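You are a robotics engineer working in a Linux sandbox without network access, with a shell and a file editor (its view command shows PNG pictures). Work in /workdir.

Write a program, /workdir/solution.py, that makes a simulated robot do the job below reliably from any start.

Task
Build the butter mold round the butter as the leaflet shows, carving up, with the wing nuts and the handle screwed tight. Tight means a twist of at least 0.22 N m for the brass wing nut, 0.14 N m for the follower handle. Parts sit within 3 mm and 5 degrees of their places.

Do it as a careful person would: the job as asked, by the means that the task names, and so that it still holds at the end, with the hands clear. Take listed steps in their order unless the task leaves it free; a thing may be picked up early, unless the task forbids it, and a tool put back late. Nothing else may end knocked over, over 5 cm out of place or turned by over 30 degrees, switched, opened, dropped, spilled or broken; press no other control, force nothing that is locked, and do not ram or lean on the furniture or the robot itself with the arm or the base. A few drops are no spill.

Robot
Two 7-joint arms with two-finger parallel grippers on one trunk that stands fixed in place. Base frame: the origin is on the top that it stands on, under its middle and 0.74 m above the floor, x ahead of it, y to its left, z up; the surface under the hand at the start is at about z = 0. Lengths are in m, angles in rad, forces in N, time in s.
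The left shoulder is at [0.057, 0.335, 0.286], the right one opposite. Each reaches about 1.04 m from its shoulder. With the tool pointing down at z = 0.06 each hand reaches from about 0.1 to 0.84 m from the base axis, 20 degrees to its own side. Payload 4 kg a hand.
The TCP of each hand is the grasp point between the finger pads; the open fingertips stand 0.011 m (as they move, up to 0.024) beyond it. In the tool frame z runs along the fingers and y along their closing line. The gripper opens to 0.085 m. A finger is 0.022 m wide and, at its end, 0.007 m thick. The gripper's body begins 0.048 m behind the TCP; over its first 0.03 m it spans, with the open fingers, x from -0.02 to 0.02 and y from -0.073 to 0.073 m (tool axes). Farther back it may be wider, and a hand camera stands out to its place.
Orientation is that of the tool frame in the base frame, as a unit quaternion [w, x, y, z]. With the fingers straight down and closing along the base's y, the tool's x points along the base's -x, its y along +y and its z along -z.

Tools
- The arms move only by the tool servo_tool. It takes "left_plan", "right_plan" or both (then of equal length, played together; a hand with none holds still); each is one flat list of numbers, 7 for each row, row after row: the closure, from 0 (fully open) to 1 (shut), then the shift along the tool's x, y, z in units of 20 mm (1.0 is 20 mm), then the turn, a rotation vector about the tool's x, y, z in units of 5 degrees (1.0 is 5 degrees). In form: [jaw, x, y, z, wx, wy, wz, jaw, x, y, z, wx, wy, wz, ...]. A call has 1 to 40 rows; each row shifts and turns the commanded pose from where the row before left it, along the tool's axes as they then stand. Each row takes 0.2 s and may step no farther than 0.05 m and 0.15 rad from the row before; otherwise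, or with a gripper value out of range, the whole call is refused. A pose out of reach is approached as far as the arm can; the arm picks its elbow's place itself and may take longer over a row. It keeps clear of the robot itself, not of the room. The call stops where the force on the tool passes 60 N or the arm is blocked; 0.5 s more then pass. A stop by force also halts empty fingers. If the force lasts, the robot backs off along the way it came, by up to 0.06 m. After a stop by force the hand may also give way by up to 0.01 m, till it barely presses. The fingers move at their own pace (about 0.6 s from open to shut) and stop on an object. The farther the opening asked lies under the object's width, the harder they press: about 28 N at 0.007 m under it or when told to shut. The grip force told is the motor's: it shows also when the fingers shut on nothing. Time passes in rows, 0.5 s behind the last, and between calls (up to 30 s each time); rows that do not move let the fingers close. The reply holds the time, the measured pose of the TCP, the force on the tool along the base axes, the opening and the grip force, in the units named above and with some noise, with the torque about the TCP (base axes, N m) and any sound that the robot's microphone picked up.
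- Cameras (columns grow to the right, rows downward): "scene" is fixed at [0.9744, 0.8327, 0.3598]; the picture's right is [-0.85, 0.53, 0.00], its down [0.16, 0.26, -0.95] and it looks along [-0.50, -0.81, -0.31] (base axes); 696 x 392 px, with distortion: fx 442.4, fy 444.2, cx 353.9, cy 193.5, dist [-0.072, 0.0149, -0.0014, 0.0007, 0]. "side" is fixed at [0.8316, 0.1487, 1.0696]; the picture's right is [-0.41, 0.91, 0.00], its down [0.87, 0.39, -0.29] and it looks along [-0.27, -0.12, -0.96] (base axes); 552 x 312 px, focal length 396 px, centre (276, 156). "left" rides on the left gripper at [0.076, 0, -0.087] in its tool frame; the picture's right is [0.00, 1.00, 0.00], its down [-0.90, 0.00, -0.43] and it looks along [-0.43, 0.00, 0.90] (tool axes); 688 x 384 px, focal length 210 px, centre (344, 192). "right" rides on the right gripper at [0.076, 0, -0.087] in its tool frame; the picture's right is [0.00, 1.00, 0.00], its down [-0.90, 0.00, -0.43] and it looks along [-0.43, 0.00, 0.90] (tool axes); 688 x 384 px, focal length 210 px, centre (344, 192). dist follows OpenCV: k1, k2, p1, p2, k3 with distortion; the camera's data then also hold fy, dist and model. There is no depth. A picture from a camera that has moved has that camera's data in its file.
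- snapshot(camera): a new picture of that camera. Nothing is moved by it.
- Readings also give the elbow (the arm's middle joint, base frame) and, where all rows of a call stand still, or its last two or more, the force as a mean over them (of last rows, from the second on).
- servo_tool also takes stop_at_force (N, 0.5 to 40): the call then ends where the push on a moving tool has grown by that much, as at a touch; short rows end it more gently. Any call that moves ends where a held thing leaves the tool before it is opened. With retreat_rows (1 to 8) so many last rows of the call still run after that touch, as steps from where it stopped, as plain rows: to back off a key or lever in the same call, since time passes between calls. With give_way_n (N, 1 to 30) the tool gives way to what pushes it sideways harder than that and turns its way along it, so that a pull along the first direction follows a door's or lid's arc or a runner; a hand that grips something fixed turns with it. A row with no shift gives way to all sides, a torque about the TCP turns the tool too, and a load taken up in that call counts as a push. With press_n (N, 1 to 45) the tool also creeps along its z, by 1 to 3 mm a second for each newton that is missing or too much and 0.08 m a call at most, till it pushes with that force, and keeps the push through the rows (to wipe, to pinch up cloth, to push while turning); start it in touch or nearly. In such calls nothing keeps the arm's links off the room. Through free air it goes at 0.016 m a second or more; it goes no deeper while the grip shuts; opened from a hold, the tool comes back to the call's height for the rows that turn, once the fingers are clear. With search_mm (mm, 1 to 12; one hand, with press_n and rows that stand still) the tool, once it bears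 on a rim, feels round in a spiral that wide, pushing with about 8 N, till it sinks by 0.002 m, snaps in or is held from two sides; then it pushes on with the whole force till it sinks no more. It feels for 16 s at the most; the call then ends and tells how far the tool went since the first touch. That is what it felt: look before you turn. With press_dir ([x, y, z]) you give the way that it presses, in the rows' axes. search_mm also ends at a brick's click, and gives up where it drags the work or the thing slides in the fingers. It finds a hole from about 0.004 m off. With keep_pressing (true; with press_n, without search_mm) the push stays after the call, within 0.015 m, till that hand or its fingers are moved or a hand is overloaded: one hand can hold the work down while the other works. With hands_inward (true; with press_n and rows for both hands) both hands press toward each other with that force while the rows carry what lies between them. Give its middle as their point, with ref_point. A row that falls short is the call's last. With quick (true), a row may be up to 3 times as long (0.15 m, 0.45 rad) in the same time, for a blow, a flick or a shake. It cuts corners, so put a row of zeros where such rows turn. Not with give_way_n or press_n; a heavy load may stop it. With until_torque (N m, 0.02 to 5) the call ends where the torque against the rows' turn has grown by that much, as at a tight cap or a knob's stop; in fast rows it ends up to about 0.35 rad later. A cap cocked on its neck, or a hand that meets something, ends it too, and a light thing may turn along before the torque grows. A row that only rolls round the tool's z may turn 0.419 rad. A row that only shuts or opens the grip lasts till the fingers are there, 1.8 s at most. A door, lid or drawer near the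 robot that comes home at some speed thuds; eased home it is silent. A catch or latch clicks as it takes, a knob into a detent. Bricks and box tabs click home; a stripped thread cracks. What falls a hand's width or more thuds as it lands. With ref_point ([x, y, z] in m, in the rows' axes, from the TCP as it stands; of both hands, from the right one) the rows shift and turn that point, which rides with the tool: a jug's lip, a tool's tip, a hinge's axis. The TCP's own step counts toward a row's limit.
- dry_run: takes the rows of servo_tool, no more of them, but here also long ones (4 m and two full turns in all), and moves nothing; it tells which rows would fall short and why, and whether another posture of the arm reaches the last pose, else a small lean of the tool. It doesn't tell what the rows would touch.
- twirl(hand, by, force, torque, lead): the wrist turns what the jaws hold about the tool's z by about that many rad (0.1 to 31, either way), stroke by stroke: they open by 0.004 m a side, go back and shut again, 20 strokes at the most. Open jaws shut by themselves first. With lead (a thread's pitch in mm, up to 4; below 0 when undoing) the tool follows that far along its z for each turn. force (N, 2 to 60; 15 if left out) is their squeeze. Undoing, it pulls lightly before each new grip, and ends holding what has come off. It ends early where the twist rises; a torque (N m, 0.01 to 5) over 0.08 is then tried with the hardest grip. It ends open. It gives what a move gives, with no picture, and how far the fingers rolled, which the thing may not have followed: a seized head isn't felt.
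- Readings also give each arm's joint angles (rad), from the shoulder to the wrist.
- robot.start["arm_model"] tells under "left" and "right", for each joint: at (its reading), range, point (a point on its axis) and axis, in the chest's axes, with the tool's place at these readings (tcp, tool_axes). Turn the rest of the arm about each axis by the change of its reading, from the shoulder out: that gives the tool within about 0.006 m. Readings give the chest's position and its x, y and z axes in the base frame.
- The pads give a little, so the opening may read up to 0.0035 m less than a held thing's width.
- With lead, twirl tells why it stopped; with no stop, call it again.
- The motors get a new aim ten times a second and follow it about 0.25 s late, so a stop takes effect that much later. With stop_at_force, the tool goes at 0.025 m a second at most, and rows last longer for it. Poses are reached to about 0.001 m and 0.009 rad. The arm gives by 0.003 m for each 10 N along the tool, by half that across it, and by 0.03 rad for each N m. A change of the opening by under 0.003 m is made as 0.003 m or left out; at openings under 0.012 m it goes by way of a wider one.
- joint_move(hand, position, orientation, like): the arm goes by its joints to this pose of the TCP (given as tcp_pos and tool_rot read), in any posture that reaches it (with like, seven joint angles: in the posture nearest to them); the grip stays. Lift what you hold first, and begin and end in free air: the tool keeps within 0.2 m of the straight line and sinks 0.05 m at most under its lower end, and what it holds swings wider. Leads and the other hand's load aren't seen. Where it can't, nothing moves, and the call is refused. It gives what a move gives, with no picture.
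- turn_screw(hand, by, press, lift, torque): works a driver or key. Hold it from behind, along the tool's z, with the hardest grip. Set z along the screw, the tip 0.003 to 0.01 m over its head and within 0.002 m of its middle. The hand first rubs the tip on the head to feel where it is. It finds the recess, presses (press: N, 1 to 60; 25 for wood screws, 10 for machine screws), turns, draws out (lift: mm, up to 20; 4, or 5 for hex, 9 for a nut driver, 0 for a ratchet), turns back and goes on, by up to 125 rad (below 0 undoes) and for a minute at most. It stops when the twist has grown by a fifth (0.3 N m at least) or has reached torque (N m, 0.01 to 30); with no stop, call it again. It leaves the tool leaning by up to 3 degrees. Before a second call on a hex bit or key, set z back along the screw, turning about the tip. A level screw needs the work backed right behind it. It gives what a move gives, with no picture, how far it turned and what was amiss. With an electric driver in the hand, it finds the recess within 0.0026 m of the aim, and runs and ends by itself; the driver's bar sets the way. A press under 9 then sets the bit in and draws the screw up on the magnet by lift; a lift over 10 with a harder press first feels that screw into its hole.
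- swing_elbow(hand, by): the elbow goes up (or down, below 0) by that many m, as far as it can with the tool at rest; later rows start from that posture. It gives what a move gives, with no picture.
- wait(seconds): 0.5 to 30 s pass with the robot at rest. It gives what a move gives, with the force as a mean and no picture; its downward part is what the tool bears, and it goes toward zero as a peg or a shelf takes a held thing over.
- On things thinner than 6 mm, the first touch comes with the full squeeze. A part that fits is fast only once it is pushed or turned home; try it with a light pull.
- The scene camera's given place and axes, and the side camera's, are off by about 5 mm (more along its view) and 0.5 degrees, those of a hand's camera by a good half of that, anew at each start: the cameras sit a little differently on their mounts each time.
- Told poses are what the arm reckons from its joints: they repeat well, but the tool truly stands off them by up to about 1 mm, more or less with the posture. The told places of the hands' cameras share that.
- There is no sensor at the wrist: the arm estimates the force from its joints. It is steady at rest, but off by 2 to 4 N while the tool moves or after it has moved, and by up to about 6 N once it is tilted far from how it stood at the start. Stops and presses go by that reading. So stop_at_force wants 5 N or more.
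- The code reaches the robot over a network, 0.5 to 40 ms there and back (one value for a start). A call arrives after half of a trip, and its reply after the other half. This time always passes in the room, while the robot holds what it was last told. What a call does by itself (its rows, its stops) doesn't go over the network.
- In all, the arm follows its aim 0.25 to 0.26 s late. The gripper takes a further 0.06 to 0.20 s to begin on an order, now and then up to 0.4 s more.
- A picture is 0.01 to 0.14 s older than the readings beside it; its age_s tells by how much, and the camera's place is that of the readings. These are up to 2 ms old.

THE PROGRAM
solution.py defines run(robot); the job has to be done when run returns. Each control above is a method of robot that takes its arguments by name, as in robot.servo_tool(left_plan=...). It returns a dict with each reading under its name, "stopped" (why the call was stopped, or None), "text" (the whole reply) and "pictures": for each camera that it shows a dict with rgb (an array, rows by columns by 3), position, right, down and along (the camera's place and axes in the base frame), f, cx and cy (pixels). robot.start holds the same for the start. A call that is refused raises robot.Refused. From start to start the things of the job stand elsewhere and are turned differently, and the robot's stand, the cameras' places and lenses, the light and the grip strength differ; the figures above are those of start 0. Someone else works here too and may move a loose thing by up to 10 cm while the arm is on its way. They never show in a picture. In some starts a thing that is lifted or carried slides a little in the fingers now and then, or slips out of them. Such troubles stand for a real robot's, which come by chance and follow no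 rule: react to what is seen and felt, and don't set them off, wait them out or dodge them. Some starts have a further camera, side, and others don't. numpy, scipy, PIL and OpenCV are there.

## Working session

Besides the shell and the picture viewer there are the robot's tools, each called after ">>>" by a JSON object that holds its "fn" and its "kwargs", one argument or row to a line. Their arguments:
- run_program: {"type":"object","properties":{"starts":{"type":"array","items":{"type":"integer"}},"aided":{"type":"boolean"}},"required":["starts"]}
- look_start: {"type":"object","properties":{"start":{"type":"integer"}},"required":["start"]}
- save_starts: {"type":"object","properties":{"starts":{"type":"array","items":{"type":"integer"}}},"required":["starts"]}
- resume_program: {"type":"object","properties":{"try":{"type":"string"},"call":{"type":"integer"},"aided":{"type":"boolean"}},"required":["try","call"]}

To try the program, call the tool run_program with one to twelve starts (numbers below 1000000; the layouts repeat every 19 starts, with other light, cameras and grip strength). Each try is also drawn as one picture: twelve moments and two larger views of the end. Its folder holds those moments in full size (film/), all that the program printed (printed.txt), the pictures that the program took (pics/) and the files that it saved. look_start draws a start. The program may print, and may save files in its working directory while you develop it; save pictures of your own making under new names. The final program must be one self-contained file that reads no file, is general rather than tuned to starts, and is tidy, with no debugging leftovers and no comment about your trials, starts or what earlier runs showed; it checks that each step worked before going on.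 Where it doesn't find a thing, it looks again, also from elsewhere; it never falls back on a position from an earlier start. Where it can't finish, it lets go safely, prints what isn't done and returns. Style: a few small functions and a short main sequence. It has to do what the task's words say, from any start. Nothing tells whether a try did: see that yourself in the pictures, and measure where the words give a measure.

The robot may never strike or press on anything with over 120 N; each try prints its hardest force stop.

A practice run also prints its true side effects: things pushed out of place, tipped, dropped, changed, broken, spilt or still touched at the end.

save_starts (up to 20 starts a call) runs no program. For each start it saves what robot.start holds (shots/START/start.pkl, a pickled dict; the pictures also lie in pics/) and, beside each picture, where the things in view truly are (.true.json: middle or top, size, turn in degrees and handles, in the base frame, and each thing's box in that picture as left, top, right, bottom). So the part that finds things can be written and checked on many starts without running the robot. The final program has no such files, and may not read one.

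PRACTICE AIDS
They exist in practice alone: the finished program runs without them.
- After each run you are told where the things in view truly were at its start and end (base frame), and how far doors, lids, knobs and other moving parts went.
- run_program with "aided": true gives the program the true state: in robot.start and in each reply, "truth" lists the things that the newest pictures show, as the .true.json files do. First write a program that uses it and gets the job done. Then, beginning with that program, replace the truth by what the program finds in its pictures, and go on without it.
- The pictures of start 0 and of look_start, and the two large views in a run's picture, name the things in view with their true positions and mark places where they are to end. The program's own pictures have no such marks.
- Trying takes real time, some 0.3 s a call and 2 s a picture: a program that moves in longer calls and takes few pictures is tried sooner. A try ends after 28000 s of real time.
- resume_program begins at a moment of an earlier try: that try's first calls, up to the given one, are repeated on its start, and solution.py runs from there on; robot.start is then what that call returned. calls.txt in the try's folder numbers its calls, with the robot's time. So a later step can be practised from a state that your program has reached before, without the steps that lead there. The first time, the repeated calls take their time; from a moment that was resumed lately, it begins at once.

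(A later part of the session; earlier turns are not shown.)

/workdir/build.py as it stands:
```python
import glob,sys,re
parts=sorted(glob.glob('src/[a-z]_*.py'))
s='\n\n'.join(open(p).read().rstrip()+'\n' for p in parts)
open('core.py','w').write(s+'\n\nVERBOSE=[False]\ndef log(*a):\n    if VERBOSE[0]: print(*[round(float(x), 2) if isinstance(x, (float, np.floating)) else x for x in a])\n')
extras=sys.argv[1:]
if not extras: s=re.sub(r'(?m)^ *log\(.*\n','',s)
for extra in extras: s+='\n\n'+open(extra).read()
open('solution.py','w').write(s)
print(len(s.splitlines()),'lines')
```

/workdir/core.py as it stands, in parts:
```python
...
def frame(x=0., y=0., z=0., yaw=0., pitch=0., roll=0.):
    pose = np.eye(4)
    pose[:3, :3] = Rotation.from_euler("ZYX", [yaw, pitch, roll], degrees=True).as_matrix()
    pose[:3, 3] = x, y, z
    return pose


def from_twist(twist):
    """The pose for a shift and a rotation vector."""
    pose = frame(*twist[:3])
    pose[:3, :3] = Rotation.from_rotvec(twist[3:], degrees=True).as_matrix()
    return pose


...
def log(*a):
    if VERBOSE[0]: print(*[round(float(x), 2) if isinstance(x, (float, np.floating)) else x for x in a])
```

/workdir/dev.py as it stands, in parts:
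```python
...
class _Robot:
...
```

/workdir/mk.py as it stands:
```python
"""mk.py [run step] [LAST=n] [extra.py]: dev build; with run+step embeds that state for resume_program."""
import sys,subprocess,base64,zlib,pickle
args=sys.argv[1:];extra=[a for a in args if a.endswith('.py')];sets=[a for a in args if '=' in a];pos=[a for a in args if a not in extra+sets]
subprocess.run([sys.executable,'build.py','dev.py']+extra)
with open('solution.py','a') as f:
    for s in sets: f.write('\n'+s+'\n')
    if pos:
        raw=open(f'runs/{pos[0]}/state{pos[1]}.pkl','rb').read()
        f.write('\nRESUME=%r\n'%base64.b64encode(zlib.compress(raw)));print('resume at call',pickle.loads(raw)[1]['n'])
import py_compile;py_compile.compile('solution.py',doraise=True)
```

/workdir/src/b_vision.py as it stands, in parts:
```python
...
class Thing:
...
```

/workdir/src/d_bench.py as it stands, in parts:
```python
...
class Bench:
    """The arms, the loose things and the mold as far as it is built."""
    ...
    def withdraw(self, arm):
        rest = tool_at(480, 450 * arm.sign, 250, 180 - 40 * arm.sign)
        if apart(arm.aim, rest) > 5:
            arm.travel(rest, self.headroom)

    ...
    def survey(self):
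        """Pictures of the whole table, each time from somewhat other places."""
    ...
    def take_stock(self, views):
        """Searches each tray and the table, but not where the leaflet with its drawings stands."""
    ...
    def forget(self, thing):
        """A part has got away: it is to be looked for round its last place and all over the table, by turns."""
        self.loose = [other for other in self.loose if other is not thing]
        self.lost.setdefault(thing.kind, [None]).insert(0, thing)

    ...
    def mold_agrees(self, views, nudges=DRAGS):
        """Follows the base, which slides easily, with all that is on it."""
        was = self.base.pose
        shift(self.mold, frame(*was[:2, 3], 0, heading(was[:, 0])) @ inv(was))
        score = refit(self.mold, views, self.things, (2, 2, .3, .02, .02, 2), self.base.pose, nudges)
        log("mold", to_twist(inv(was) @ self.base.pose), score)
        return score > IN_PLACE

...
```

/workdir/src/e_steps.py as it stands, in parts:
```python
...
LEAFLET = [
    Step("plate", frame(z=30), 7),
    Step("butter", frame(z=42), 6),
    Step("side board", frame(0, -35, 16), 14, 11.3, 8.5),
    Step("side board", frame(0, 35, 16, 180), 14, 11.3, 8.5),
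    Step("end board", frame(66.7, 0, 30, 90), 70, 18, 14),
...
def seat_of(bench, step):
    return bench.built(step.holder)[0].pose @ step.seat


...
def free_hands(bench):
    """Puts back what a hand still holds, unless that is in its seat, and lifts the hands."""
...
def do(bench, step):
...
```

```bash
cd /workdir; cat > x_405.py <<'E'
def run(robot):
    robot = _Robot(robot); start = dict(robot.r.wait(seconds=.5))
    start["pictures"] = {s: robot.r.snapshot(camera=s)["pictures"][s] for s in ("left", "right")}; robot.start = start
    bench = _B[0] = Bench(robot); left = bench.arms[0]
    left.mount = left.told_mount @ from_twist(np.array([1, -1.92, -2.3, .02, -.2, -.13]))
    bench.mold = [Thing("base", frame(491.7, -11.6, 0, 44.2))]
    for step in LEAFLET[:9]:
        t = Thing(step.kind, seat_of(bench, step)); t.step = step; bench.mold.append(t)
    try:
        views = bench.survey(); own = views[:4]
        bench.mold_agrees(own); bench.take_stock(own)
        bench.loose = [t for t in bench.loose if t.kind != "wing nut"]
        bench.forget(Thing("wing nut", frame(610, 180, 100)))
        for step in LEAFLET[9:10]: do(bench, step)
    except Exception as e:
        log(traceback.format_exc()); print("FAILED", repr(e))
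    free_hands(bench)
    for arm in bench.arms: bench.withdraw(arm)
E
python mk.py x_405.py
```

```text
1890 lines
```

>>> {"fn": "resume_program", "kwargs": {
  "try": "044_start405",
  "call": 450,
  "aided": true
}}

```text
start 405: the program ran to its end; ended at 1271 s after 217 calls; force stops 0; side effects: none; picture: runs/045_start405/film.png
truly, at the start (base frame, m): mold base middle [0.491, -0.012, 0.062], turned 44.0 degrees; carved plate middle [0.45, 0.215, 0.018], turned 92.0 degrees; butter block middle [0.638, -0.26, 0.03], turned -76.0 degrees; side board middle [0.433, -0.296, 0.046], turned 89.0 degrees; end board middle [0.547, -0.357, 0.039], turned 89.0 degrees; yoke middle [0.486, 0.323, 0.02], turned 92.0 degrees; side board middle [0.488, -0.296, 0.046], turned 89.0 degrees; end board middle [0.548, -0.237, 0.039], turned 89.0 degrees; yoke middle [0.478, 0.448, 0.016], turned 99.0 degrees; follower board middle [0.545, 0.218, 0.025], turned 92.0 degrees; brass wing nut middle [0.646, 0.192, 0.014], turned 92.0 degrees; brass wing nut middle [0.597, 0.247, 0.012], turned 78.0 degrees; follower handle middle [0.639, 0.39, 0.019], turned 165.0 degrees; butter mold leaflet middle [0.23, 0.006, 0.133], turned 99.0 degrees; enamel tray middle [0.543, -0.297, 0.01], turned 89.0 degrees; enamel tray middle [0.548, 0.273, 0.008], turned 92.0 degrees
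truly, at the end (base frame, m): mold base middle [0.492, -0.012, 0.062], turned 44.0 degrees; carved plate middle [0.492, -0.012, 0.036], turned 44.0 degrees; butter block middle [0.492, -0.012, 0.068], turned 44.0 degrees; side board middle [0.467, 0.013, 0.058], turned -136.0 degrees; end board middle [0.444, -0.058, 0.065], turned 135.0 degrees; yoke middle [0.552, 0.046, 0.1], turned 44.0 degrees; side board middle [0.516, -0.036, 0.058], turned 44.0 degrees; end board middle [0.542, 0.031, 0.065], turned 135.0 degrees; yoke middle [0.432, -0.07, 0.1], turned 44.0 degrees; follower board middle [0.538, 0.22, 0.025], turned 91.0 degrees; brass wing nut middle [0.551, 0.046, 0.126], turned -143.0 degrees; brass wing nut middle [0.432, -0.069, 0.126], turned -169.0 degrees; follower handle middle [0.636, 0.394, 0.019], turned 96.0 degrees; enamel tray middle [0.542, -0.297, 0.01], turned 89.0 degrees; enamel tray middle [0.542, 0.275, 0.008], turned 91.0 degrees; yellow t-shirt middle [0.213, -0.486, 0.034], its own corners (two of the hem, then the upper outer ends) [[0.213, -0.417, 0.002], [0.213, -0.474, 0.001], [0.12, -0.515, 0.001], [0.295, -0.427, 0.005]], the middle of its top edge [0.208, -0.577, 0.002], 21% lying open
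The wing nut is tight at 0.38 N m.
```

```bash
cd /workdir; python build.py; md5sum solution.py; cut -c1-170 runs/045_start405/log.txt | grep -v "trials\|   at" | head -70
```

```text
1780 lines
29efa4a3cd90f1d3ae94a93ea85ae1a4  solution.py
25 864 mold [-0.75  0.47 -0.73  0.    0.   -0.07] 0.64
25 864 found tray 0.65 [540.68 276.49   4.32] 0.54 0.05
25 864 found tray 0.59 [ 539.02 -298.18    2.27] -0.98 0.06
25 864 found follower 0.8 [538.37 219.44  23.9 ] 90.7 0.02
25 864 found handle 0.87 [637.19 394.03  18.64] 75.48 81.72
25 864 found wing nut 0.25 [673.47 128.96  13.02] 94.89 0.0
25 864 found wing nut 0.25 [673.47 128.96  13.02] 94.89 0.0
41 917 mold [ 1.1   0.34  0.24  0.    0.01 -0.09] 0.71
41 917 found wing nut 0.39 [674.93 135.22  23.74] 16.88 52.11
41 917 found wing nut 0.2 [567.9   58.25  72.96] 145.35 66.1
47 961 found wing nut 0.25 [676.15 134.62  12.09] 133.81 117.8
47 961 found wing nut 0.61 [673.   134.46  14.98] -86.07 162.36
47 961 confirm [ 673.16  131.44   24.51 -121.82  113.83   18.59] 0.75
47 961 fetch wing nut -334.66
47 961 best 2 4.0 0
50 979 pick wing nut [ 673.16  131.44   24.51 -121.82  113.83   18.59]
52 983 pick gap -0.79 [ 0.11 -0.08  0.79 -0.08  0.08  0.18]
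53 984 width 15.5 15.6
57 990 best 60 4.0 0
67 1009 found wing nut 0.7 [535.51 342.07  10.58] -22.64 120.7
67 1009 confirm [538.83 350.01  15.74 118.87 -23.75 -13.63] 0.7
67 1009 fetch wing nut -198.04
67 1009 best 1 2.55 0
70 1017 pick wing nut [538.83 350.01  15.74 118.87 -23.75 -13.63]
72 1022 pick gap -4.65 [ 0.04  0.38  4.68 -0.04  0.26  0.17]
74 1025 width 35.6 21.8
78 1031 best 60 4.0 0
88 1053 found wing nut 0.66 [535.94 331.23  11.15] 0.09 91.35
88 1053 confirm [535.84 341.23  12.18  90.47 -15.21  15.73] 0.66
88 1053 fetch wing nut -66.58
88 1053 best 3 3.5 0
91 1061 pick wing nut [535.84 341.23  12.18  90.47 -15.21  15.73]
93 1065 pick gap -1.52 [-0.04  0.03  1.55  0.03  0.1   0.07]
95 1068 width 34.7 21.1
99 1073 best 60 4.0 0
109 1097 found wing nut 0.72 [640.61 200.42  14.37] 1.4 0.01
109 1097 confirm [640.61 200.42   3.82   0.    -0.01   1.4 ] 0.7
109 1097 fetch wing nut 4
109 1097 best 2 4.0 1
112 1102 pick wing nut [640.61 200.42   3.82   0.    -0.01   1.4 ]
114 1106 pick gap 0.1 [ 0.22 -0.01 -0.1  -0.12 -0.24 -0.23]
115 1108 width 4.0 18.5
119 1113 held [ 0.  0.  0.  0.  0. -0.] 4.0
119 1113 mold [-0.82 -1.07  0.68  0.   -0.01 -0.12] 0.67
123 1120 lowered 5.52 2.32 [ 0.7 -0.6  0.7]
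213 1265 mold [ 0.13 -0.27 -0.64 -0.01  0.    0.02] 0.67
213 1265 sits wing nut [-0.27  0.25  0.    0.    0.    0.11] 0.65
```

View /workdir/runs/045_start405/film.png

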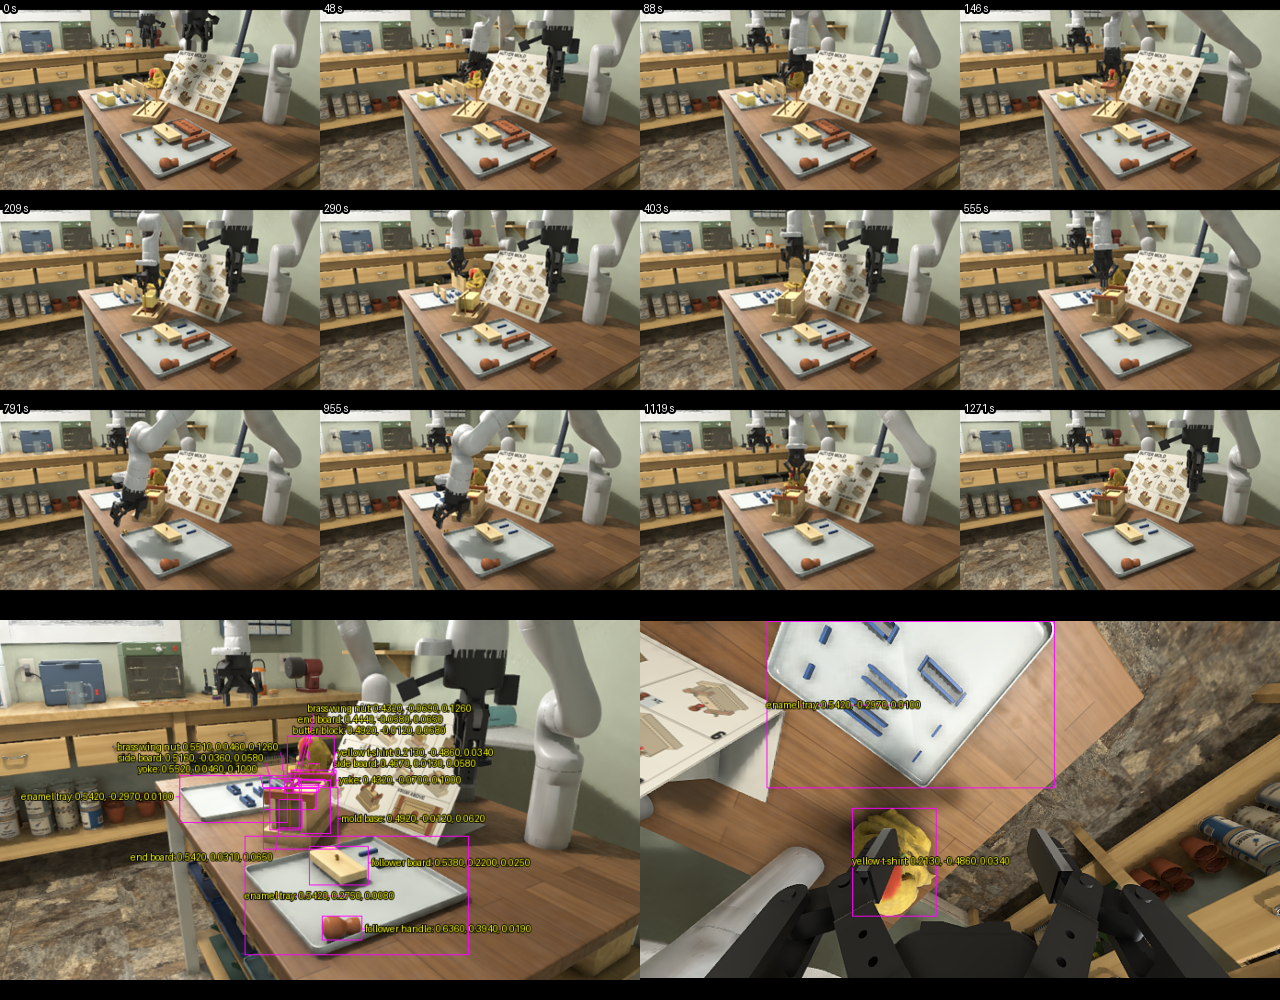

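```bash
cd /workdir; rm -rf /tmp/src_final_v2; cp -r src /tmp/src_final_v2; cp solution.py /tmp/final_v2.py; grep -c "log(" solution.py; python -m pyflakes solution.py 2>&1 | head
```

```text
0
python3.13: No module named pyflakes
```

>>> {"fn": "run_program", "kwargs": {
  "starts": [412,413,414,415,416,417,418,419,420,421,422,423]
}}

```text
start 412: the program ran to its end; ended at 1239 s after 687 calls; force stops 0; side effects: none; picture: runs/046_start412/film.png
truly, at the start (base frame, m): mold base middle [0.458, -0.01, 0.062], turned 114.0 degrees; carved plate middle [0.435, 0.225, 0.018], turned 90.0 degrees; butter block middle [0.638, -0.304, 0.03], turned 84.0 degrees; side board middle [0.432, -0.307, 0.046], turned 94.0 degrees; end board middle [0.551, -0.359, 0.039], turned 94.0 degrees; yoke middle [0.475, 0.332, 0.02], turned 90.0 degrees; side board middle [0.487, -0.303, 0.046], turned 94.0 degrees; end board middle [0.543, -0.239, 0.039], turned 94.0 degrees; yoke middle [0.475, 0.382, 0.02], turned 90.0 degrees; follower board middle [0.53, 0.225, 0.025], turned 90.0 degrees; brass wing nut middle [0.63, 0.195, 0.014], turned 90.0 degrees; brass wing nut middle [0.597, 0.276, 0.012], turned -31.0 degrees; follower handle middle [0.626, 0.456, 0.015], turned 100.0 degrees; enamel tray middle [0.542, -0.3, 0.01], turned 94.0 degrees; enamel tray middle [0.535, 0.28, 0.008], turned 90.0 degrees; butter mold leaflet middle [0.237, -0.041, 0.133], turned 88.0 degrees
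truly, at the end (base frame, m): mold base middle [0.459, -0.011, 0.062], turned 113.0 degrees; carved plate middle [0.459, -0.011, 0.036], turned 113.0 degrees; butter block middle [0.46, -0.011, 0.068], turned 114.0 degrees; side board middle [0.427, -0.024, 0.058], turned -67.0 degrees; end board middle [0.487, -0.071, 0.065], turned -157.0 degrees; yoke middle [0.427, 0.065, 0.1], turned 114.0 degrees; side board middle [0.491, 0.003, 0.058], turned 113.0 degrees; end board middle [0.434, 0.051, 0.065], turned -157.0 degrees; yoke middle [0.492, -0.086, 0.1], turned -68.0 degrees; follower board middle [0.459, -0.01, 0.107], turned 112.0 degrees; brass wing nut middle [0.426, 0.065, 0.126], turned -154.0 degrees; brass wing nut middle [0.492, -0.087, 0.126], turned 10.0 degrees; follower handle middle [0.459, -0.01, 0.137], turned -134.0 degrees; enamel tray middle [0.542, -0.3, 0.01], turned 94.0 degrees; enamel tray middle [0.535, 0.28, 0.008], turned 90.0 degrees; yellow t-shirt middle [0.213, -0.487, 0.034], its own corners (two of the hem, then the upper outer ends) [[0.213, -0.417, 0.002], [0.213, -0.474, 0.001], [0.119, -0.515, 0.001], [0.295, -0.427, 0.005]], the middle of its top edge [0.208, -0.578, 0.002], 21% lying open
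The wing nut is tight at 0.35 N m.
The wing nut is tight at 0.37 N m.
The handle is tight at 0.39 N m.
The mold is built and screwed tight.

start 413: the program ran to its end; ended at 1234 s after 710 calls; force stops 0; side effects: none; picture: runs/046_start413/film.png
truly, at the start (base frame, m): mold base middle [0.459, 0.044, 0.062], turned -120.0 degrees; carved plate middle [0.435, 0.275, 0.018], turned 90.0 degrees; butter block middle [0.632, -0.259, 0.03], turned -100.0 degrees; side board middle [0.411, -0.252, 0.046], turned 93.0 degrees; end board middle [0.529, -0.306, 0.039], turned 93.0 degrees; yoke middle [0.613, 0.5, 0.016], turned 85.0 degrees; side board middle [0.466, -0.249, 0.046], turned 93.0 degrees; end board middle [0.523, -0.186, 0.039], turned 93.0 degrees; yoke middle [0.422, 0.432, 0.018], turned 70.0 degrees; follower board middle [0.53, 0.275, 0.025], turned 90.0 degrees; brass wing nut middle [0.63, 0.245, 0.014], turned 90.0 degrees; brass wing nut middle [0.577, 0.382, 0.012], turned -125.0 degrees; follower handle middle [0.523, 0.41, 0.019], turned -68.0 degrees; enamel tray middle [0.535, 0.33, 0.008], turned 90.0 degrees; butter mold leaflet middle [0.236, -0.016, 0.133], turned 91.0 degrees; enamel tray middle [0.521, -0.246, 0.01], turned 93.0 degrees
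truly, at the end (base frame, m): mold base middle [0.463, 0.045, 0.062], turned -120.0 degrees; carved plate middle [0.463, 0.046, 0.036], turned 59.0 degrees; butter block middle [0.463, 0.045, 0.068], turned 60.0 degrees; side board middle [0.433, 0.063, 0.058], turned -120.0 degrees; end board middle [0.43, -0.013, 0.065], turned 150.0 degrees; yoke middle [0.422, -0.027, 0.1], turned 60.0 degrees; side board middle [0.493, 0.028, 0.058], turned 60.0 degrees; end board middle [0.497, 0.102, 0.065], turned 150.0 degrees; yoke middle [0.505, 0.117, 0.1], turned 61.0 degrees; follower board middle [0.463, 0.045, 0.107], turned 59.0 degrees; brass wing nut middle [0.504, 0.117, 0.126], turned -137.0 degrees; brass wing nut middle [0.421, -0.027, 0.126], turned 13.0 degrees; follower handle middle [0.463, 0.045, 0.137], turned -116.0 degrees; enamel tray middle [0.535, 0.33, 0.008], turned 90.0 degrees; enamel tray middle [0.521, -0.246, 0.01], turned 93.0 degrees; yellow t-shirt middle [0.213, -0.437, 0.034], its own corners (two of the hem, then the upper outer ends) [[0.213, -0.367, 0.002], [0.213, -0.424, 0.001], [0.119, -0.465, 0.001], [0.295, -0.377, 0.005]], the middle of its top edge [0.208, -0.528, 0.002], 21% lying open
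The wing nut is tight at 0.37 N m.
The wing nut is tight at 0.34 N m.
The handle is tight at 0.24 N m.
The mold is built and screwed tight.

start 414: the program ran to its end; ended at 1276 s after 721 calls; force stops 0; side effects: none; picture: runs/046_start414/film.png
truly, at the start (base frame, m): mold base middle [0.468, 0.031, 0.062], turned 57.0 degrees; carved plate middle [0.385, 0.275, 0.018], turned 90.0 degrees; butter block middle [0.575, -0.31, 0.03], turned 110.0 degrees; side board middle [0.375, -0.25, 0.046], turned 90.0 degrees; end board middle [0.49, -0.31, 0.039], turned 90.0 degrees; yoke middle [0.425, 0.382, 0.02], turned 90.0 degrees; side board middle [0.43, -0.25, 0.046], turned 90.0 degrees; end board middle [0.49, -0.19, 0.039], turned 90.0 degrees; yoke middle [0.425, 0.432, 0.02], turned 90.0 degrees; follower board middle [0.48, 0.275, 0.025], turned 90.0 degrees; brass wing nut middle [0.58, 0.245, 0.014], turned 90.0 degrees; brass wing nut middle [0.582, 0.355, 0.012], turned 69.0 degrees; follower handle middle [0.514, 0.505, 0.015], turned 79.0 degrees; enamel tray middle [0.485, 0.33, 0.008], turned 90.0 degrees; enamel tray middle [0.485, -0.25, 0.01], turned 90.0 degrees; butter mold leaflet middle [0.186, -0.018, 0.133], turned 85.0 degrees
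truly, at the end (base frame, m): mold base middle [0.468, 0.031, 0.062], turned 57.0 degrees; carved plate middle [0.468, 0.03, 0.036], turned 57.0 degrees; butter block middle [0.468, 0.032, 0.068], turned -123.0 degrees; side board middle [0.439, 0.05, 0.058], turned -123.0 degrees; end board middle [0.431, -0.024, 0.065], turned 146.0 degrees; yoke middle [0.515, 0.101, 0.1], turned 57.0 degrees; side board middle [0.498, 0.012, 0.058], turned 57.0 degrees; end board middle [0.505, 0.087, 0.065], turned 147.0 degrees; yoke middle [0.424, -0.038, 0.1], turned 57.0 degrees; follower board middle [0.469, 0.031, 0.107], turned 56.0 degrees; brass wing nut middle [0.514, 0.1, 0.126], turned -154.0 degrees; brass wing nut middle [0.423, -0.039, 0.126], turned 7.0 degrees; follower handle middle [0.469, 0.031, 0.137], turned 132.0 degrees; enamel tray middle [0.486, 0.331, 0.008], turned 90.0 degrees; enamel tray middle [0.485, -0.25, 0.01], turned 90.0 degrees; yellow t-shirt middle [0.163, -0.437, 0.034], its own corners (two of the hem, then the upper outer ends) [[0.163, -0.367, 0.002], [0.163, -0.424, 0.001], [0.069, -0.465, 0.001], [0.245, -0.377, 0.005]], the middle of its top edge [0.158, -0.528, 0.002], 21% lying open
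The wing nut is tight at 0.35 N m.
The wing nut is tight at 0.40 N m.
Setback: the fingers met something at the handle.
The handle is tight at 0.32 N m.
The mold is built and screwed tight.

start 415: the program ran to its end; ended at 1254 s after 712 calls; force stops 0; side effects: none; picture: runs/046_start415/film.png
truly, at the start (base frame, m): mold base middle [0.547, 0.003, 0.062], turned -177.0 degrees; carved plate middle [0.435, 0.225, 0.018], turned 90.0 degrees; butter block middle [0.608, -0.25, 0.03], turned -64.0 degrees; side board middle [0.425, -0.3, 0.046], turned 90.0 degrees; end board middle [0.54, -0.36, 0.039], turned 90.0 degrees; yoke middle [0.475, 0.332, 0.02], turned 90.0 degrees; side board middle [0.48, -0.3, 0.046], turned 90.0 degrees; end board middle [0.54, -0.24, 0.039], turned 90.0 degrees; yoke middle [0.643, 0.431, 0.018], turned 124.0 degrees; follower board middle [0.53, 0.225, 0.025], turned 90.0 degrees; brass wing nut middle [0.63, 0.195, 0.014], turned 90.0 degrees; brass wing nut middle [0.606, 0.286, 0.012], turned -115.0 degrees; follower handle middle [0.645, 0.351, 0.019], turned 0.0 degrees; butter mold leaflet middle [0.229, -0.034, 0.133], turned 83.0 degrees; enamel tray middle [0.535, -0.3, 0.01], turned 90.0 degrees; enamel tray middle [0.535, 0.28, 0.008], turned 90.0 degrees
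truly, at the end (base frame, m): mold base middle [0.548, 0.003, 0.062], turned -178.0 degrees; carved plate middle [0.549, 0.003, 0.036], turned -178.0 degrees; butter block middle [0.549, 0.003, 0.068], turned 3.0 degrees; side board middle [0.547, 0.038, 0.058], turned -178.0 degrees; end board middle [0.482, 0.001, 0.065], turned 92.0 degrees; yoke middle [0.632, 0.007, 0.1], turned 4.0 degrees; side board middle [0.55, -0.032, 0.058], turned 2.0 degrees; end board middle [0.615, 0.007, 0.065], turned 92.0 degrees; yoke middle [0.466, -0.001, 0.1], turned 4.0 degrees; follower board middle [0.549, 0.003, 0.107], turned -178.0 degrees; brass wing nut middle [0.631, 0.006, 0.126], turned -150.0 degrees; brass wing nut middle [0.465, -0.001, 0.126], turned 17.0 degrees; follower handle middle [0.549, 0.003, 0.137], turned -95.0 degrees; enamel tray middle [0.535, -0.3, 0.01], turned 90.0 degrees; enamel tray middle [0.535, 0.28, 0.008], turned 90.0 degrees; yellow t-shirt middle [0.213, -0.486, 0.034], its own corners (two of the hem, then the upper outer ends) [[0.213, -0.417, 0.002], [0.213, -0.474, 0.001], [0.12, -0.515, 0.001], [0.295, -0.427, 0.005]], the middle of its top edge [0.208, -0.577, 0.002], 21% lying open
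The wing nut is tight at 0.35 N m.
The wing nut is tight at 0.35 N m.
The handle is tight at 0.39 N m.
The mold is built and screwed tight.

start 416: the program ran to its end; ended at 1330 s after 767 calls; force stops 0; side effects: none; picture: runs/046_start416/film.png
truly, at the start (base frame, m): mold base middle [0.486, -0.075, 0.062], turned 26.0 degrees; carved plate middle [0.435, 0.175, 0.018], turned 90.0 degrees; butter block middle [0.636, -0.368, 0.03], turned 90.0 degrees; side board middle [0.447, -0.338, 0.046], turned 91.0 degrees; end board middle [0.563, -0.395, 0.039], turned 91.0 degrees; yoke middle [0.475, 0.282, 0.02], turned 90.0 degrees; side board middle [0.502, -0.337, 0.046], turned 91.0 degrees; end board middle [0.56, -0.275, 0.039], turned 91.0 degrees; yoke middle [0.489, 0.384, 0.018], turned -147.0 degrees; follower board middle [0.53, 0.175, 0.025], turned 90.0 degrees; brass wing nut middle [0.63, 0.145, 0.014], turned 90.0 degrees; brass wing nut middle [0.632, 0.399, 0.008], turned -44.0 degrees; follower handle middle [0.648, 0.296, 0.019], turned -147.0 degrees; butter mold leaflet middle [0.248, -0.061, 0.133], turned 89.0 degrees; enamel tray middle [0.535, 0.23, 0.008], turned 90.0 degrees; enamel tray middle [0.557, -0.335, 0.01], turned 91.0 degrees
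truly, at the end (base frame, m): mold base middle [0.488, -0.076, 0.062], turned 25.0 degrees; carved plate middle [0.488, -0.076, 0.036], turned -155.0 degrees; butter block middle [0.487, -0.075, 0.068], turned -155.0 degrees; side board middle [0.474, -0.045, 0.058], turned -155.0 degrees; end board middle [0.428, -0.105, 0.065], turned 115.0 degrees; yoke middle [0.563, -0.041, 0.1], turned 26.0 degrees; side board middle [0.504, -0.108, 0.058], turned 25.0 degrees; end board middle [0.548, -0.047, 0.065], turned 116.0 degrees; yoke middle [0.414, -0.112, 0.1], turned -154.0 degrees; follower board middle [0.489, -0.076, 0.107], turned 24.0 degrees; brass wing nut middle [0.563, -0.041, 0.126], turned -155.0 degrees; brass wing nut middle [0.413, -0.112, 0.126], turned 13.0 degrees; follower handle middle [0.489, -0.076, 0.137], turned -134.0 degrees; enamel tray middle [0.557, -0.335, 0.01], turned 91.0 degrees; enamel tray middle [0.535, 0.23, 0.008], turned 90.0 degrees; yellow t-shirt middle [0.213, -0.536, 0.034], its own corners (two of the hem, then the upper outer ends) [[0.213, -0.467, 0.002], [0.213, -0.524, 0.001], [0.12, -0.565, 0.001], [0.295, -0.477, 0.005]], the middle of its top edge [0.208, -0.627, 0.002], 21% lying open
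The wing nut is tight at 0.37 N m.
The wing nut is tight at 0.37 N m.
The handle is tight at 0.29 N m.
The mold is built and screwed tight.

start 417: the program ran to its end; ended at 1349 s after 760 calls; force stops 0; side effects: none; picture: runs/046_start417/film.png
truly, at the start (base frame, m): mold base middle [0.426, 0.045, 0.062], turned 170.0 degrees; carved plate middle [0.385, 0.225, 0.018], turned 90.0 degrees; butter block middle [0.575, -0.359, 0.03], turned -76.0 degrees; side board middle [0.361, -0.299, 0.046], turned 93.0 degrees; end board middle [0.479, -0.352, 0.039], turned 93.0 degrees; yoke middle [0.54, 0.439, 0.018], turned 0.0 degrees; side board middle [0.416, -0.296, 0.046], turned 93.0 degrees; end board middle [0.473, -0.232, 0.039], turned 93.0 degrees; yoke middle [0.595, 0.449, 0.018], turned 167.0 degrees; follower board middle [0.48, 0.225, 0.025], turned 90.0 degrees; brass wing nut middle [0.58, 0.195, 0.014], turned 90.0 degrees; brass wing nut middle [0.375, 0.399, 0.012], turned -23.0 degrees; follower handle middle [0.438, 0.393, 0.019], turned -6.0 degrees; enamel tray middle [0.485, 0.28, 0.008], turned 90.0 degrees; enamel tray middle [0.471, -0.293, 0.01], turned 93.0 degrees; butter mold leaflet middle [0.185, -0.024, 0.133], turned 91.0 degrees
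truly, at the end (base frame, m): mold base middle [0.428, 0.045, 0.062], turned 170.0 degrees; carved plate middle [0.429, 0.044, 0.036], turned 170.0 degrees; butter block middle [0.43, 0.046, 0.068], turned -11.0 degrees; side board middle [0.423, 0.011, 0.058], turned -10.0 degrees; end board middle [0.494, 0.033, 0.065], turned 80.0 degrees; yoke middle [0.347, 0.059, 0.1], turned -9.0 degrees; side board middle [0.434, 0.08, 0.058], turned 170.0 degrees; end board middle [0.362, 0.06, 0.065], turned 79.0 degrees; yoke middle [0.51, 0.031, 0.1], turned -9.0 degrees; follower board middle [0.426, 0.046, 0.107], turned 169.0 degrees; brass wing nut middle [0.347, 0.059, 0.126], turned -154.0 degrees; brass wing nut middle [0.51, 0.03, 0.126], turned 27.0 degrees; follower handle middle [0.426, 0.046, 0.137], turned -128.0 degrees; enamel tray middle [0.471, -0.293, 0.01], turned 93.0 degrees; enamel tray middle [0.483, 0.281, 0.008], turned 90.0 degrees; yellow t-shirt middle [0.163, -0.486, 0.034], its own corners (two of the hem, then the upper outer ends) [[0.163, -0.417, 0.002], [0.163, -0.474, 0.001], [0.07, -0.515, 0.001], [0.245, -0.427, 0.005]], the middle of its top edge [0.158, -0.577, 0.002], 21% lying open
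The wing nut is tight at 0.35 N m.
The wing nut is tight at 0.35 N m.
The handle is tight at 0.34 N m.
The mold is built and screwed tight.

start 418: the program ran to its end; ended at 1551 s after 855 calls; force stops 0; side effects: none; picture: runs/046_start418/film.png
truly, at the start (base frame, m): mold base middle [0.466, -0.01, 0.062], turned -111.0 degrees; carved plate middle [0.435, 0.225, 0.018], turned 90.0 degrees; butter block middle [0.617, -0.376, 0.03], turned -109.0 degrees; side board middle [0.435, -0.298, 0.046], turned 87.0 degrees; end board middle [0.547, -0.363, 0.039], turned 87.0 degrees; yoke middle [0.475, 0.332, 0.02], turned 90.0 degrees; side board middle [0.49, -0.301, 0.046], turned 87.0 degrees; end board middle [0.553, -0.244, 0.039], turned 87.0 degrees; yoke middle [0.649, 0.438, 0.016], turned 68.0 degrees; follower board middle [0.53, 0.225, 0.025], turned 90.0 degrees; brass wing nut middle [0.63, 0.195, 0.014], turned 90.0 degrees; brass wing nut middle [0.636, 0.327, 0.012], turned -114.0 degrees; follower handle middle [0.499, 0.449, 0.015], turned 89.0 degrees; enamel tray middle [0.545, -0.303, 0.01], turned 87.0 degrees; enamel tray middle [0.535, 0.28, 0.008], turned 90.0 degrees; butter mold leaflet middle [0.231, -0.043, 0.133], turned 95.0 degrees
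truly, at the end (base frame, m): mold base middle [0.467, -0.009, 0.062], turned -111.0 degrees; carved plate middle [0.467, -0.009, 0.036], turned 69.0 degrees; butter block middle [0.468, -0.009, 0.068], turned 68.0 degrees; side board middle [0.5, -0.021, 0.058], turned 69.0 degrees; end board middle [0.444, -0.071, 0.065], turned 159.0 degrees; yoke middle [0.496, 0.069, 0.1], turned 69.0 degrees; side board middle [0.434, 0.004, 0.058], turned -111.0 degrees; end board middle [0.491, 0.054, 0.065], turned 159.0 degrees; yoke middle [0.437, -0.086, 0.1], turned 69.0 degrees; follower board middle [0.468, -0.008, 0.107], turned 68.0 degrees; brass wing nut middle [0.497, 0.068, 0.126], turned -153.0 degrees; brass wing nut middle [0.437, -0.087, 0.126], turned 11.0 degrees; follower handle middle [0.468, -0.008, 0.137], turned 174.0 degrees; enamel tray middle [0.545, -0.303, 0.01], turned 87.0 degrees; enamel tray middle [0.535, 0.279, 0.008], turned 90.0 degrees; yellow t-shirt middle [0.213, -0.487, 0.034], its own corners (two of the hem, then the upper outer ends) [[0.213, -0.417, 0.002], [0.213, -0.474, 0.001], [0.119, -0.515, 0.001], [0.295, -0.427, 0.005]], the middle of its top edge [0.208, -0.578, 0.002], 21% lying open
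Setback: the right arm stopped in row 2 (right hand): the held thing left the tool; the commanded pose is now the measured one.
The wing nut is tight at 0.37 N m.
The wing nut is tight at 0.36 N m.
Setback: the left arm fell short.
Setback: the left arm fell short.
Setback: no handle is to be seen.
The handle is tight at 0.26 N m.
The mold is built and screwed tight.

start 419: the program ran to its end; ended at 1930 s after 943 calls; force stops 0; side effects: mold handle on the floor; picture: runs/046_start419/film.png
truly, at the start (base frame, m): mold base middle [0.49, -0.017, 0.062], turned 179.0 degrees; carved plate middle [0.385, 0.175, 0.018], turned 90.0 degrees; butter block middle [0.568, -0.347, 0.03], turned 90.0 degrees; side board middle [0.368, -0.348, 0.046], turned 90.0 degrees; end board middle [0.483, -0.407, 0.039], turned 90.0 degrees; yoke middle [0.425, 0.282, 0.02], turned 90.0 degrees; side board middle [0.423, -0.347, 0.046], turned 90.0 degrees; end board middle [0.483, -0.287, 0.039], turned 90.0 degrees; yoke middle [0.442, 0.367, 0.018], turned -161.0 degrees; follower board middle [0.48, 0.175, 0.025], turned 90.0 degrees; brass wing nut middle [0.58, 0.145, 0.014], turned 90.0 degrees; brass wing nut middle [0.548, 0.235, 0.012], turned 144.0 degrees; follower handle middle [0.604, 0.394, 0.015], turned 19.0 degrees; enamel tray middle [0.478, -0.347, 0.01], turned 90.0 degrees; butter mold leaflet middle [0.194, -0.041, 0.133], turned 91.0 degrees; enamel tray middle [0.485, 0.23, 0.008], turned 90.0 degrees
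truly, at the end (base frame, m): mold base middle [0.49, -0.018, 0.062], turned 178.0 degrees; carved plate middle [0.489, -0.018, 0.036], turned 179.0 degrees; butter block middle [0.491, -0.017, 0.068], turned 178.0 degrees; side board middle [0.491, 0.017, 0.058], turned 178.0 degrees; end board middle [0.423, -0.015, 0.065], turned 87.0 degrees; yoke middle [0.573, -0.021, 0.1], turned -1.0 degrees; side board middle [0.489, -0.053, 0.058], turned -2.0 degrees; end board middle [0.557, -0.019, 0.065], turned 89.0 degrees; yoke middle [0.407, -0.016, 0.1], turned 178.0 degrees; follower board middle [0.49, -0.019, 0.107], turned 179.0 degrees; brass wing nut middle [0.573, -0.021, 0.126], turned -148.0 degrees; brass wing nut middle [0.407, -0.016, 0.126], turned 11.0 degrees; follower handle middle [0.762, 0.74, -0.725], turned 163.0 degrees; enamel tray middle [0.478, -0.347, 0.01], turned 90.0 degrees; enamel tray middle [0.486, 0.229, 0.008], turned 90.0 degrees; yellow t-shirt middle [0.163, -0.537, 0.034], its own corners (two of the hem, then the upper outer ends) [[0.163, -0.467, 0.002], [0.163, -0.524, 0.001], [0.069, -0.565, 0.001], [0.245, -0.477, 0.005]], the middle of its top edge [0.158, -0.628, 0.002], 21% lying open
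The wing nut is tight at 0.34 N m.
The wing nut is tight at 0.38 N m.
Setback: no handle is to be seen.
Setback: no handle is to be seen.
Setback: no handle is to be seen.
Setback: no handle is to be seen.
Setback: no handle is to be seen.
Setback: no handle is to be seen.
Setback: no handle is to be seen.
Setback: no handle is to be seen.
Not done: the handle could not be added; no handle added.

start 420: the program ran to its end; ended at 1437 s after 778 calls; force stops 0; side effects: none; picture: runs/046_start420/film.png
truly, at the start (base frame, m): mold base middle [0.428, -0.068, 0.062], turned 25.0 degrees; carved plate middle [0.385, 0.175, 0.018], turned 90.0 degrees; butter block middle [0.586, -0.36, 0.03], turned 86.0 degrees; side board middle [0.386, -0.346, 0.046], turned 86.0 degrees; end board middle [0.497, -0.414, 0.039], turned 86.0 degrees; yoke middle [0.407, 0.322, 0.02], turned -65.0 degrees; side board middle [0.441, -0.35, 0.046], turned 86.0 degrees; end board middle [0.505, -0.294, 0.039], turned 86.0 degrees; yoke middle [0.534, 0.391, 0.018], turned 41.0 degrees; follower board middle [0.48, 0.175, 0.025], turned 90.0 degrees; brass wing nut middle [0.58, 0.145, 0.014], turned 90.0 degrees; brass wing nut middle [0.542, 0.261, 0.012], turned 77.0 degrees; follower handle middle [0.4, 0.446, 0.015], turned -36.0 degrees; enamel tray middle [0.485, 0.23, 0.008], turned 90.0 degrees; butter mold leaflet middle [0.193, -0.062, 0.133], turned 89.0 degrees; enamel tray middle [0.496, -0.354, 0.01], turned 86.0 degrees
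truly, at the end (base frame, m): mold base middle [0.428, -0.07, 0.062], turned 24.0 degrees; carved plate middle [0.428, -0.071, 0.036], turned -156.0 degrees; butter block middle [0.429, -0.071, 0.068], turned -156.0 degrees; side board middle [0.442, -0.102, 0.058], turned 24.0 degrees; end board middle [0.367, -0.098, 0.065], turned 114.0 degrees; yoke middle [0.503, -0.037, 0.1], turned 24.0 degrees; side board middle [0.413, -0.038, 0.058], turned -156.0 degrees; end board middle [0.489, -0.044, 0.065], turned 113.0 degrees; yoke middle [0.353, -0.104, 0.1], turned 25.0 degrees; follower board middle [0.429, -0.07, 0.107], turned 23.0 degrees; brass wing nut middle [0.504, -0.036, 0.126], turned -167.0 degrees; brass wing nut middle [0.352, -0.104, 0.126], turned -5.0 degrees; follower handle middle [0.429, -0.07, 0.137], turned -39.0 degrees; enamel tray middle [0.496, -0.354, 0.01], turned 86.0 degrees; enamel tray middle [0.486, 0.231, 0.008], turned 90.0 degrees; yellow t-shirt middle [0.163, -0.537, 0.034], its own corners (two of the hem, then the upper outer ends) [[0.163, -0.467, 0.002], [0.163, -0.524, 0.001], [0.069, -0.565, 0.001], [0.245, -0.477, 0.005]], the middle of its top edge [0.158, -0.628, 0.002], 21% lying open
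Setback: the fingers did not close on the yoke.
The wing nut is tight at 0.37 N m.
The wing nut is tight at 0.41 N m.
Setback: the left arm stopped in row 4 (left hand): the held thing left the tool; the commanded pose is now the measured one.
The handle is tight at 0.42 N m.
The mold is built and screwed tight.

start 421: the program ran to its end; ended at 1210 s after 681 calls; force stops 0; side effects: none; picture: runs/046_start421/film.png
truly, at the start (base frame, m): mold base middle [0.479, 0.004, 0.062], turned 155.0 degrees; carved plate middle [0.435, 0.225, 0.018], turned 90.0 degrees; butter block middle [0.636, -0.334, 0.03], turned -167.0 degrees; side board middle [0.437, -0.304, 0.046], turned 96.0 degrees; end board middle [0.557, -0.353, 0.039], turned 96.0 degrees; yoke middle [0.475, 0.332, 0.02], turned 90.0 degrees; side board middle [0.491, -0.299, 0.046], turned 96.0 degrees; end board middle [0.545, -0.233, 0.039], turned 96.0 degrees; yoke middle [0.445, 0.449, 0.018], turned -174.0 degrees; follower board middle [0.53, 0.225, 0.025], turned 90.0 degrees; brass wing nut middle [0.63, 0.195, 0.014], turned 90.0 degrees; brass wing nut middle [0.629, 0.346, 0.012], turned -17.0 degrees; follower handle middle [0.533, 0.454, 0.015], turned 111.0 degrees; enamel tray middle [0.546, -0.293, 0.01], turned 96.0 degrees; enamel tray middle [0.535, 0.28, 0.008], turned 90.0 degrees; butter mold leaflet middle [0.232, -0.045, 0.133], turned 94.0 degrees
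truly, at the end (base frame, m): mold base middle [0.473, 0.006, 0.062], turned 154.0 degrees; carved plate middle [0.473, 0.006, 0.036], turned 154.0 degrees; butter block middle [0.474, 0.005, 0.068], turned 154.0 degrees; side board middle [0.457, -0.025, 0.058], turned -26.0 degrees; end board middle [0.533, -0.024, 0.065], turned 64.0 degrees; yoke middle [0.397, 0.042, 0.1], turned -25.0 degrees; side board middle [0.487, 0.038, 0.058], turned 154.0 degrees; end board middle [0.412, 0.038, 0.065], turned -117.0 degrees; yoke middle [0.547, -0.029, 0.1], turned -25.0 degrees; follower board middle [0.471, 0.007, 0.107], turned 154.0 degrees; brass wing nut middle [0.398, 0.042, 0.126], turned -163.0 degrees; brass wing nut middle [0.548, -0.03, 0.126], turned 23.0 degrees; follower handle middle [0.471, 0.007, 0.137], turned -135.0 degrees; enamel tray middle [0.546, -0.293, 0.01], turned 96.0 degrees; enamel tray middle [0.535, 0.28, 0.008], turned 90.0 degrees; yellow t-shirt middle [0.213, -0.487, 0.034], its own corners (two of the hem, then the upper outer ends) [[0.213, -0.417, 0.002], [0.213, -0.474, 0.001], [0.119, -0.515, 0.001], [0.295, -0.427, 0.005]], the middle of its top edge [0.208, -0.578, 0.002], 21% lying open
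The wing nut is tight at 0.34 N m.
The wing nut is tight at 0.37 N m.
The handle is tight at 0.26 N m.
The mold is built and screwed tight.

start 422: the program ran to its end; ended at 1256 s after 692 calls; force stops 0; side effects: none; picture: runs/046_start422/film.png
truly, at the start (base frame, m): mold base middle [0.429, -0.049, 0.062], turned -28.0 degrees; carved plate middle [0.385, 0.175, 0.018], turned 90.0 degrees; butter block middle [0.541, -0.404, 0.03], turned -95.0 degrees; side board middle [0.368, -0.359, 0.046], turned 94.0 degrees; end board middle [0.487, -0.412, 0.039], turned 94.0 degrees; yoke middle [0.407, 0.27, 0.02], turned -106.0 degrees; side board middle [0.423, -0.356, 0.046], turned 94.0 degrees; end board middle [0.479, -0.293, 0.039], turned 94.0 degrees; yoke middle [0.424, 0.365, 0.018], turned -15.0 degrees; follower board middle [0.48, 0.175, 0.025], turned 90.0 degrees; brass wing nut middle [0.58, 0.145, 0.014], turned 90.0 degrees; brass wing nut middle [0.548, 0.259, 0.011], turned -23.0 degrees; follower handle middle [0.512, 0.338, 0.019], turned -47.0 degrees; enamel tray middle [0.478, -0.353, 0.01], turned 94.0 degrees; butter mold leaflet middle [0.181, -0.041, 0.133], turned 89.0 degrees; enamel tray middle [0.485, 0.23, 0.008], turned 90.0 degrees
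truly, at the end (base frame, m): mold base middle [0.429, -0.043, 0.062], turned -34.0 degrees; carved plate middle [0.429, -0.043, 0.036], turned -35.0 degrees; butter block middle [0.429, -0.043, 0.068], turned -34.0 degrees; side board middle [0.409, -0.071, 0.058], turned -34.0 degrees; end board middle [0.485, -0.08, 0.065], turned 55.0 degrees; yoke middle [0.361, 0.004, 0.1], turned -33.0 degrees; side board middle [0.449, -0.014, 0.058], turned 146.0 degrees; end board middle [0.374, -0.005, 0.065], turned -125.0 degrees; yoke middle [0.497, -0.089, 0.1], turned 146.0 degrees; follower board middle [0.429, -0.043, 0.107], turned 145.0 degrees; brass wing nut middle [0.361, 0.004, 0.126], turned -165.0 degrees; brass wing nut middle [0.498, -0.09, 0.126], turned 5.0 degrees; follower handle middle [0.429, -0.043, 0.137], turned -140.0 degrees; enamel tray middle [0.478, -0.353, 0.01], turned 94.0 degrees; enamel tray middle [0.487, 0.229, 0.008], turned 90.0 degrees; yellow t-shirt middle [0.163, -0.537, 0.034], its own corners (two of the hem, then the upper outer ends) [[0.163, -0.467, 0.002], [0.163, -0.524, 0.001], [0.069, -0.565, 0.001], [0.245, -0.477, 0.005]], the middle of its top edge [0.158, -0.628, 0.002], 21% lying open
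The wing nut is tight at 0.34 N m.
The wing nut is tight at 0.37 N m.
The handle is tight at 0.28 N m.
The mold is built and screwed tight.

start 423: the program ran to its end; ended at 1490 s after 818 calls; force stops 0; side effects: none; picture: runs/046_start423/film.png
truly, at the start (base frame, m): mold base middle [0.467, -0.061, 0.062], turned 79.0 degrees; carved plate middle [0.435, 0.175, 0.018], turned 90.0 degrees; butter block middle [0.625, -0.35, 0.03], turned 90.0 degrees; side board middle [0.425, -0.35, 0.046], turned 90.0 degrees; end board middle [0.54, -0.41, 0.039], turned 90.0 degrees; yoke middle [0.48, 0.343, 0.018], turned -152.0 degrees; side board middle [0.48, -0.35, 0.046], turned 90.0 degrees; end board middle [0.54, -0.29, 0.039], turned 90.0 degrees; yoke middle [0.573, 0.391, 0.018], turned -165.0 degrees; follower board middle [0.53, 0.175, 0.025], turned 90.0 degrees; brass wing nut middle [0.63, 0.145, 0.014], turned 90.0 degrees; brass wing nut middle [0.63, 0.215, 0.014], turned 90.0 degrees; follower handle middle [0.599, 0.271, 0.019], turned 100.0 degrees; enamel tray middle [0.535, -0.35, 0.01], turned 90.0 degrees; butter mold leaflet middle [0.246, -0.047, 0.133], turned 86.0 degrees; enamel tray middle [0.535, 0.23, 0.008], turned 90.0 degrees
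truly, at the end (base frame, m): mold base middle [0.468, -0.061, 0.062], turned 79.0 degrees; carved plate middle [0.469, -0.061, 0.036], turned -101.0 degrees; butter block middle [0.469, -0.06, 0.068], turned -101.0 degrees; side board middle [0.434, -0.054, 0.058], turned -101.0 degrees; end board middle [0.456, -0.126, 0.065], turned 169.0 degrees; yoke middle [0.485, 0.021, 0.1], turned 80.0 degrees; side board middle [0.503, -0.067, 0.058], turned 79.0 degrees; end board middle [0.481, 0.005, 0.065], turned 169.0 degrees; yoke middle [0.453, -0.143, 0.1], turned -101.0 degrees; follower board middle [0.468, -0.062, 0.107], turned 78.0 degrees; brass wing nut middle [0.484, 0.02, 0.126], turned -160.0 degrees; brass wing nut middle [0.452, -0.142, 0.126], turned -178.0 degrees; follower handle middle [0.468, -0.062, 0.137], turned 131.0 degrees; enamel tray middle [0.534, -0.35, 0.01], turned 90.0 degrees; enamel tray middle [0.535, 0.23, 0.008], turned 90.0 degrees; yellow t-shirt middle [0.213, -0.537, 0.034], its own corners (two of the hem, then the upper outer ends) [[0.213, -0.467, 0.002], [0.213, -0.524, 0.001], [0.119, -0.565, 0.001], [0.295, -0.477, 0.005]], the middle of its top edge [0.208, -0.628, 0.002], 21% lying open
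Setback: the right arm stopped in row 2 (right hand): the held thing left the tool; the commanded pose is now the measured one.
Setback: the left arm stopped in row 5 (left hand): the held thing left the tool; the commanded pose is now the measured one.
The wing nut is tight at 0.35 N m.
The wing nut is tight at 0.37 N m.
The handle is tight at 0.31 N m.
The mold is built and screwed tight.
```

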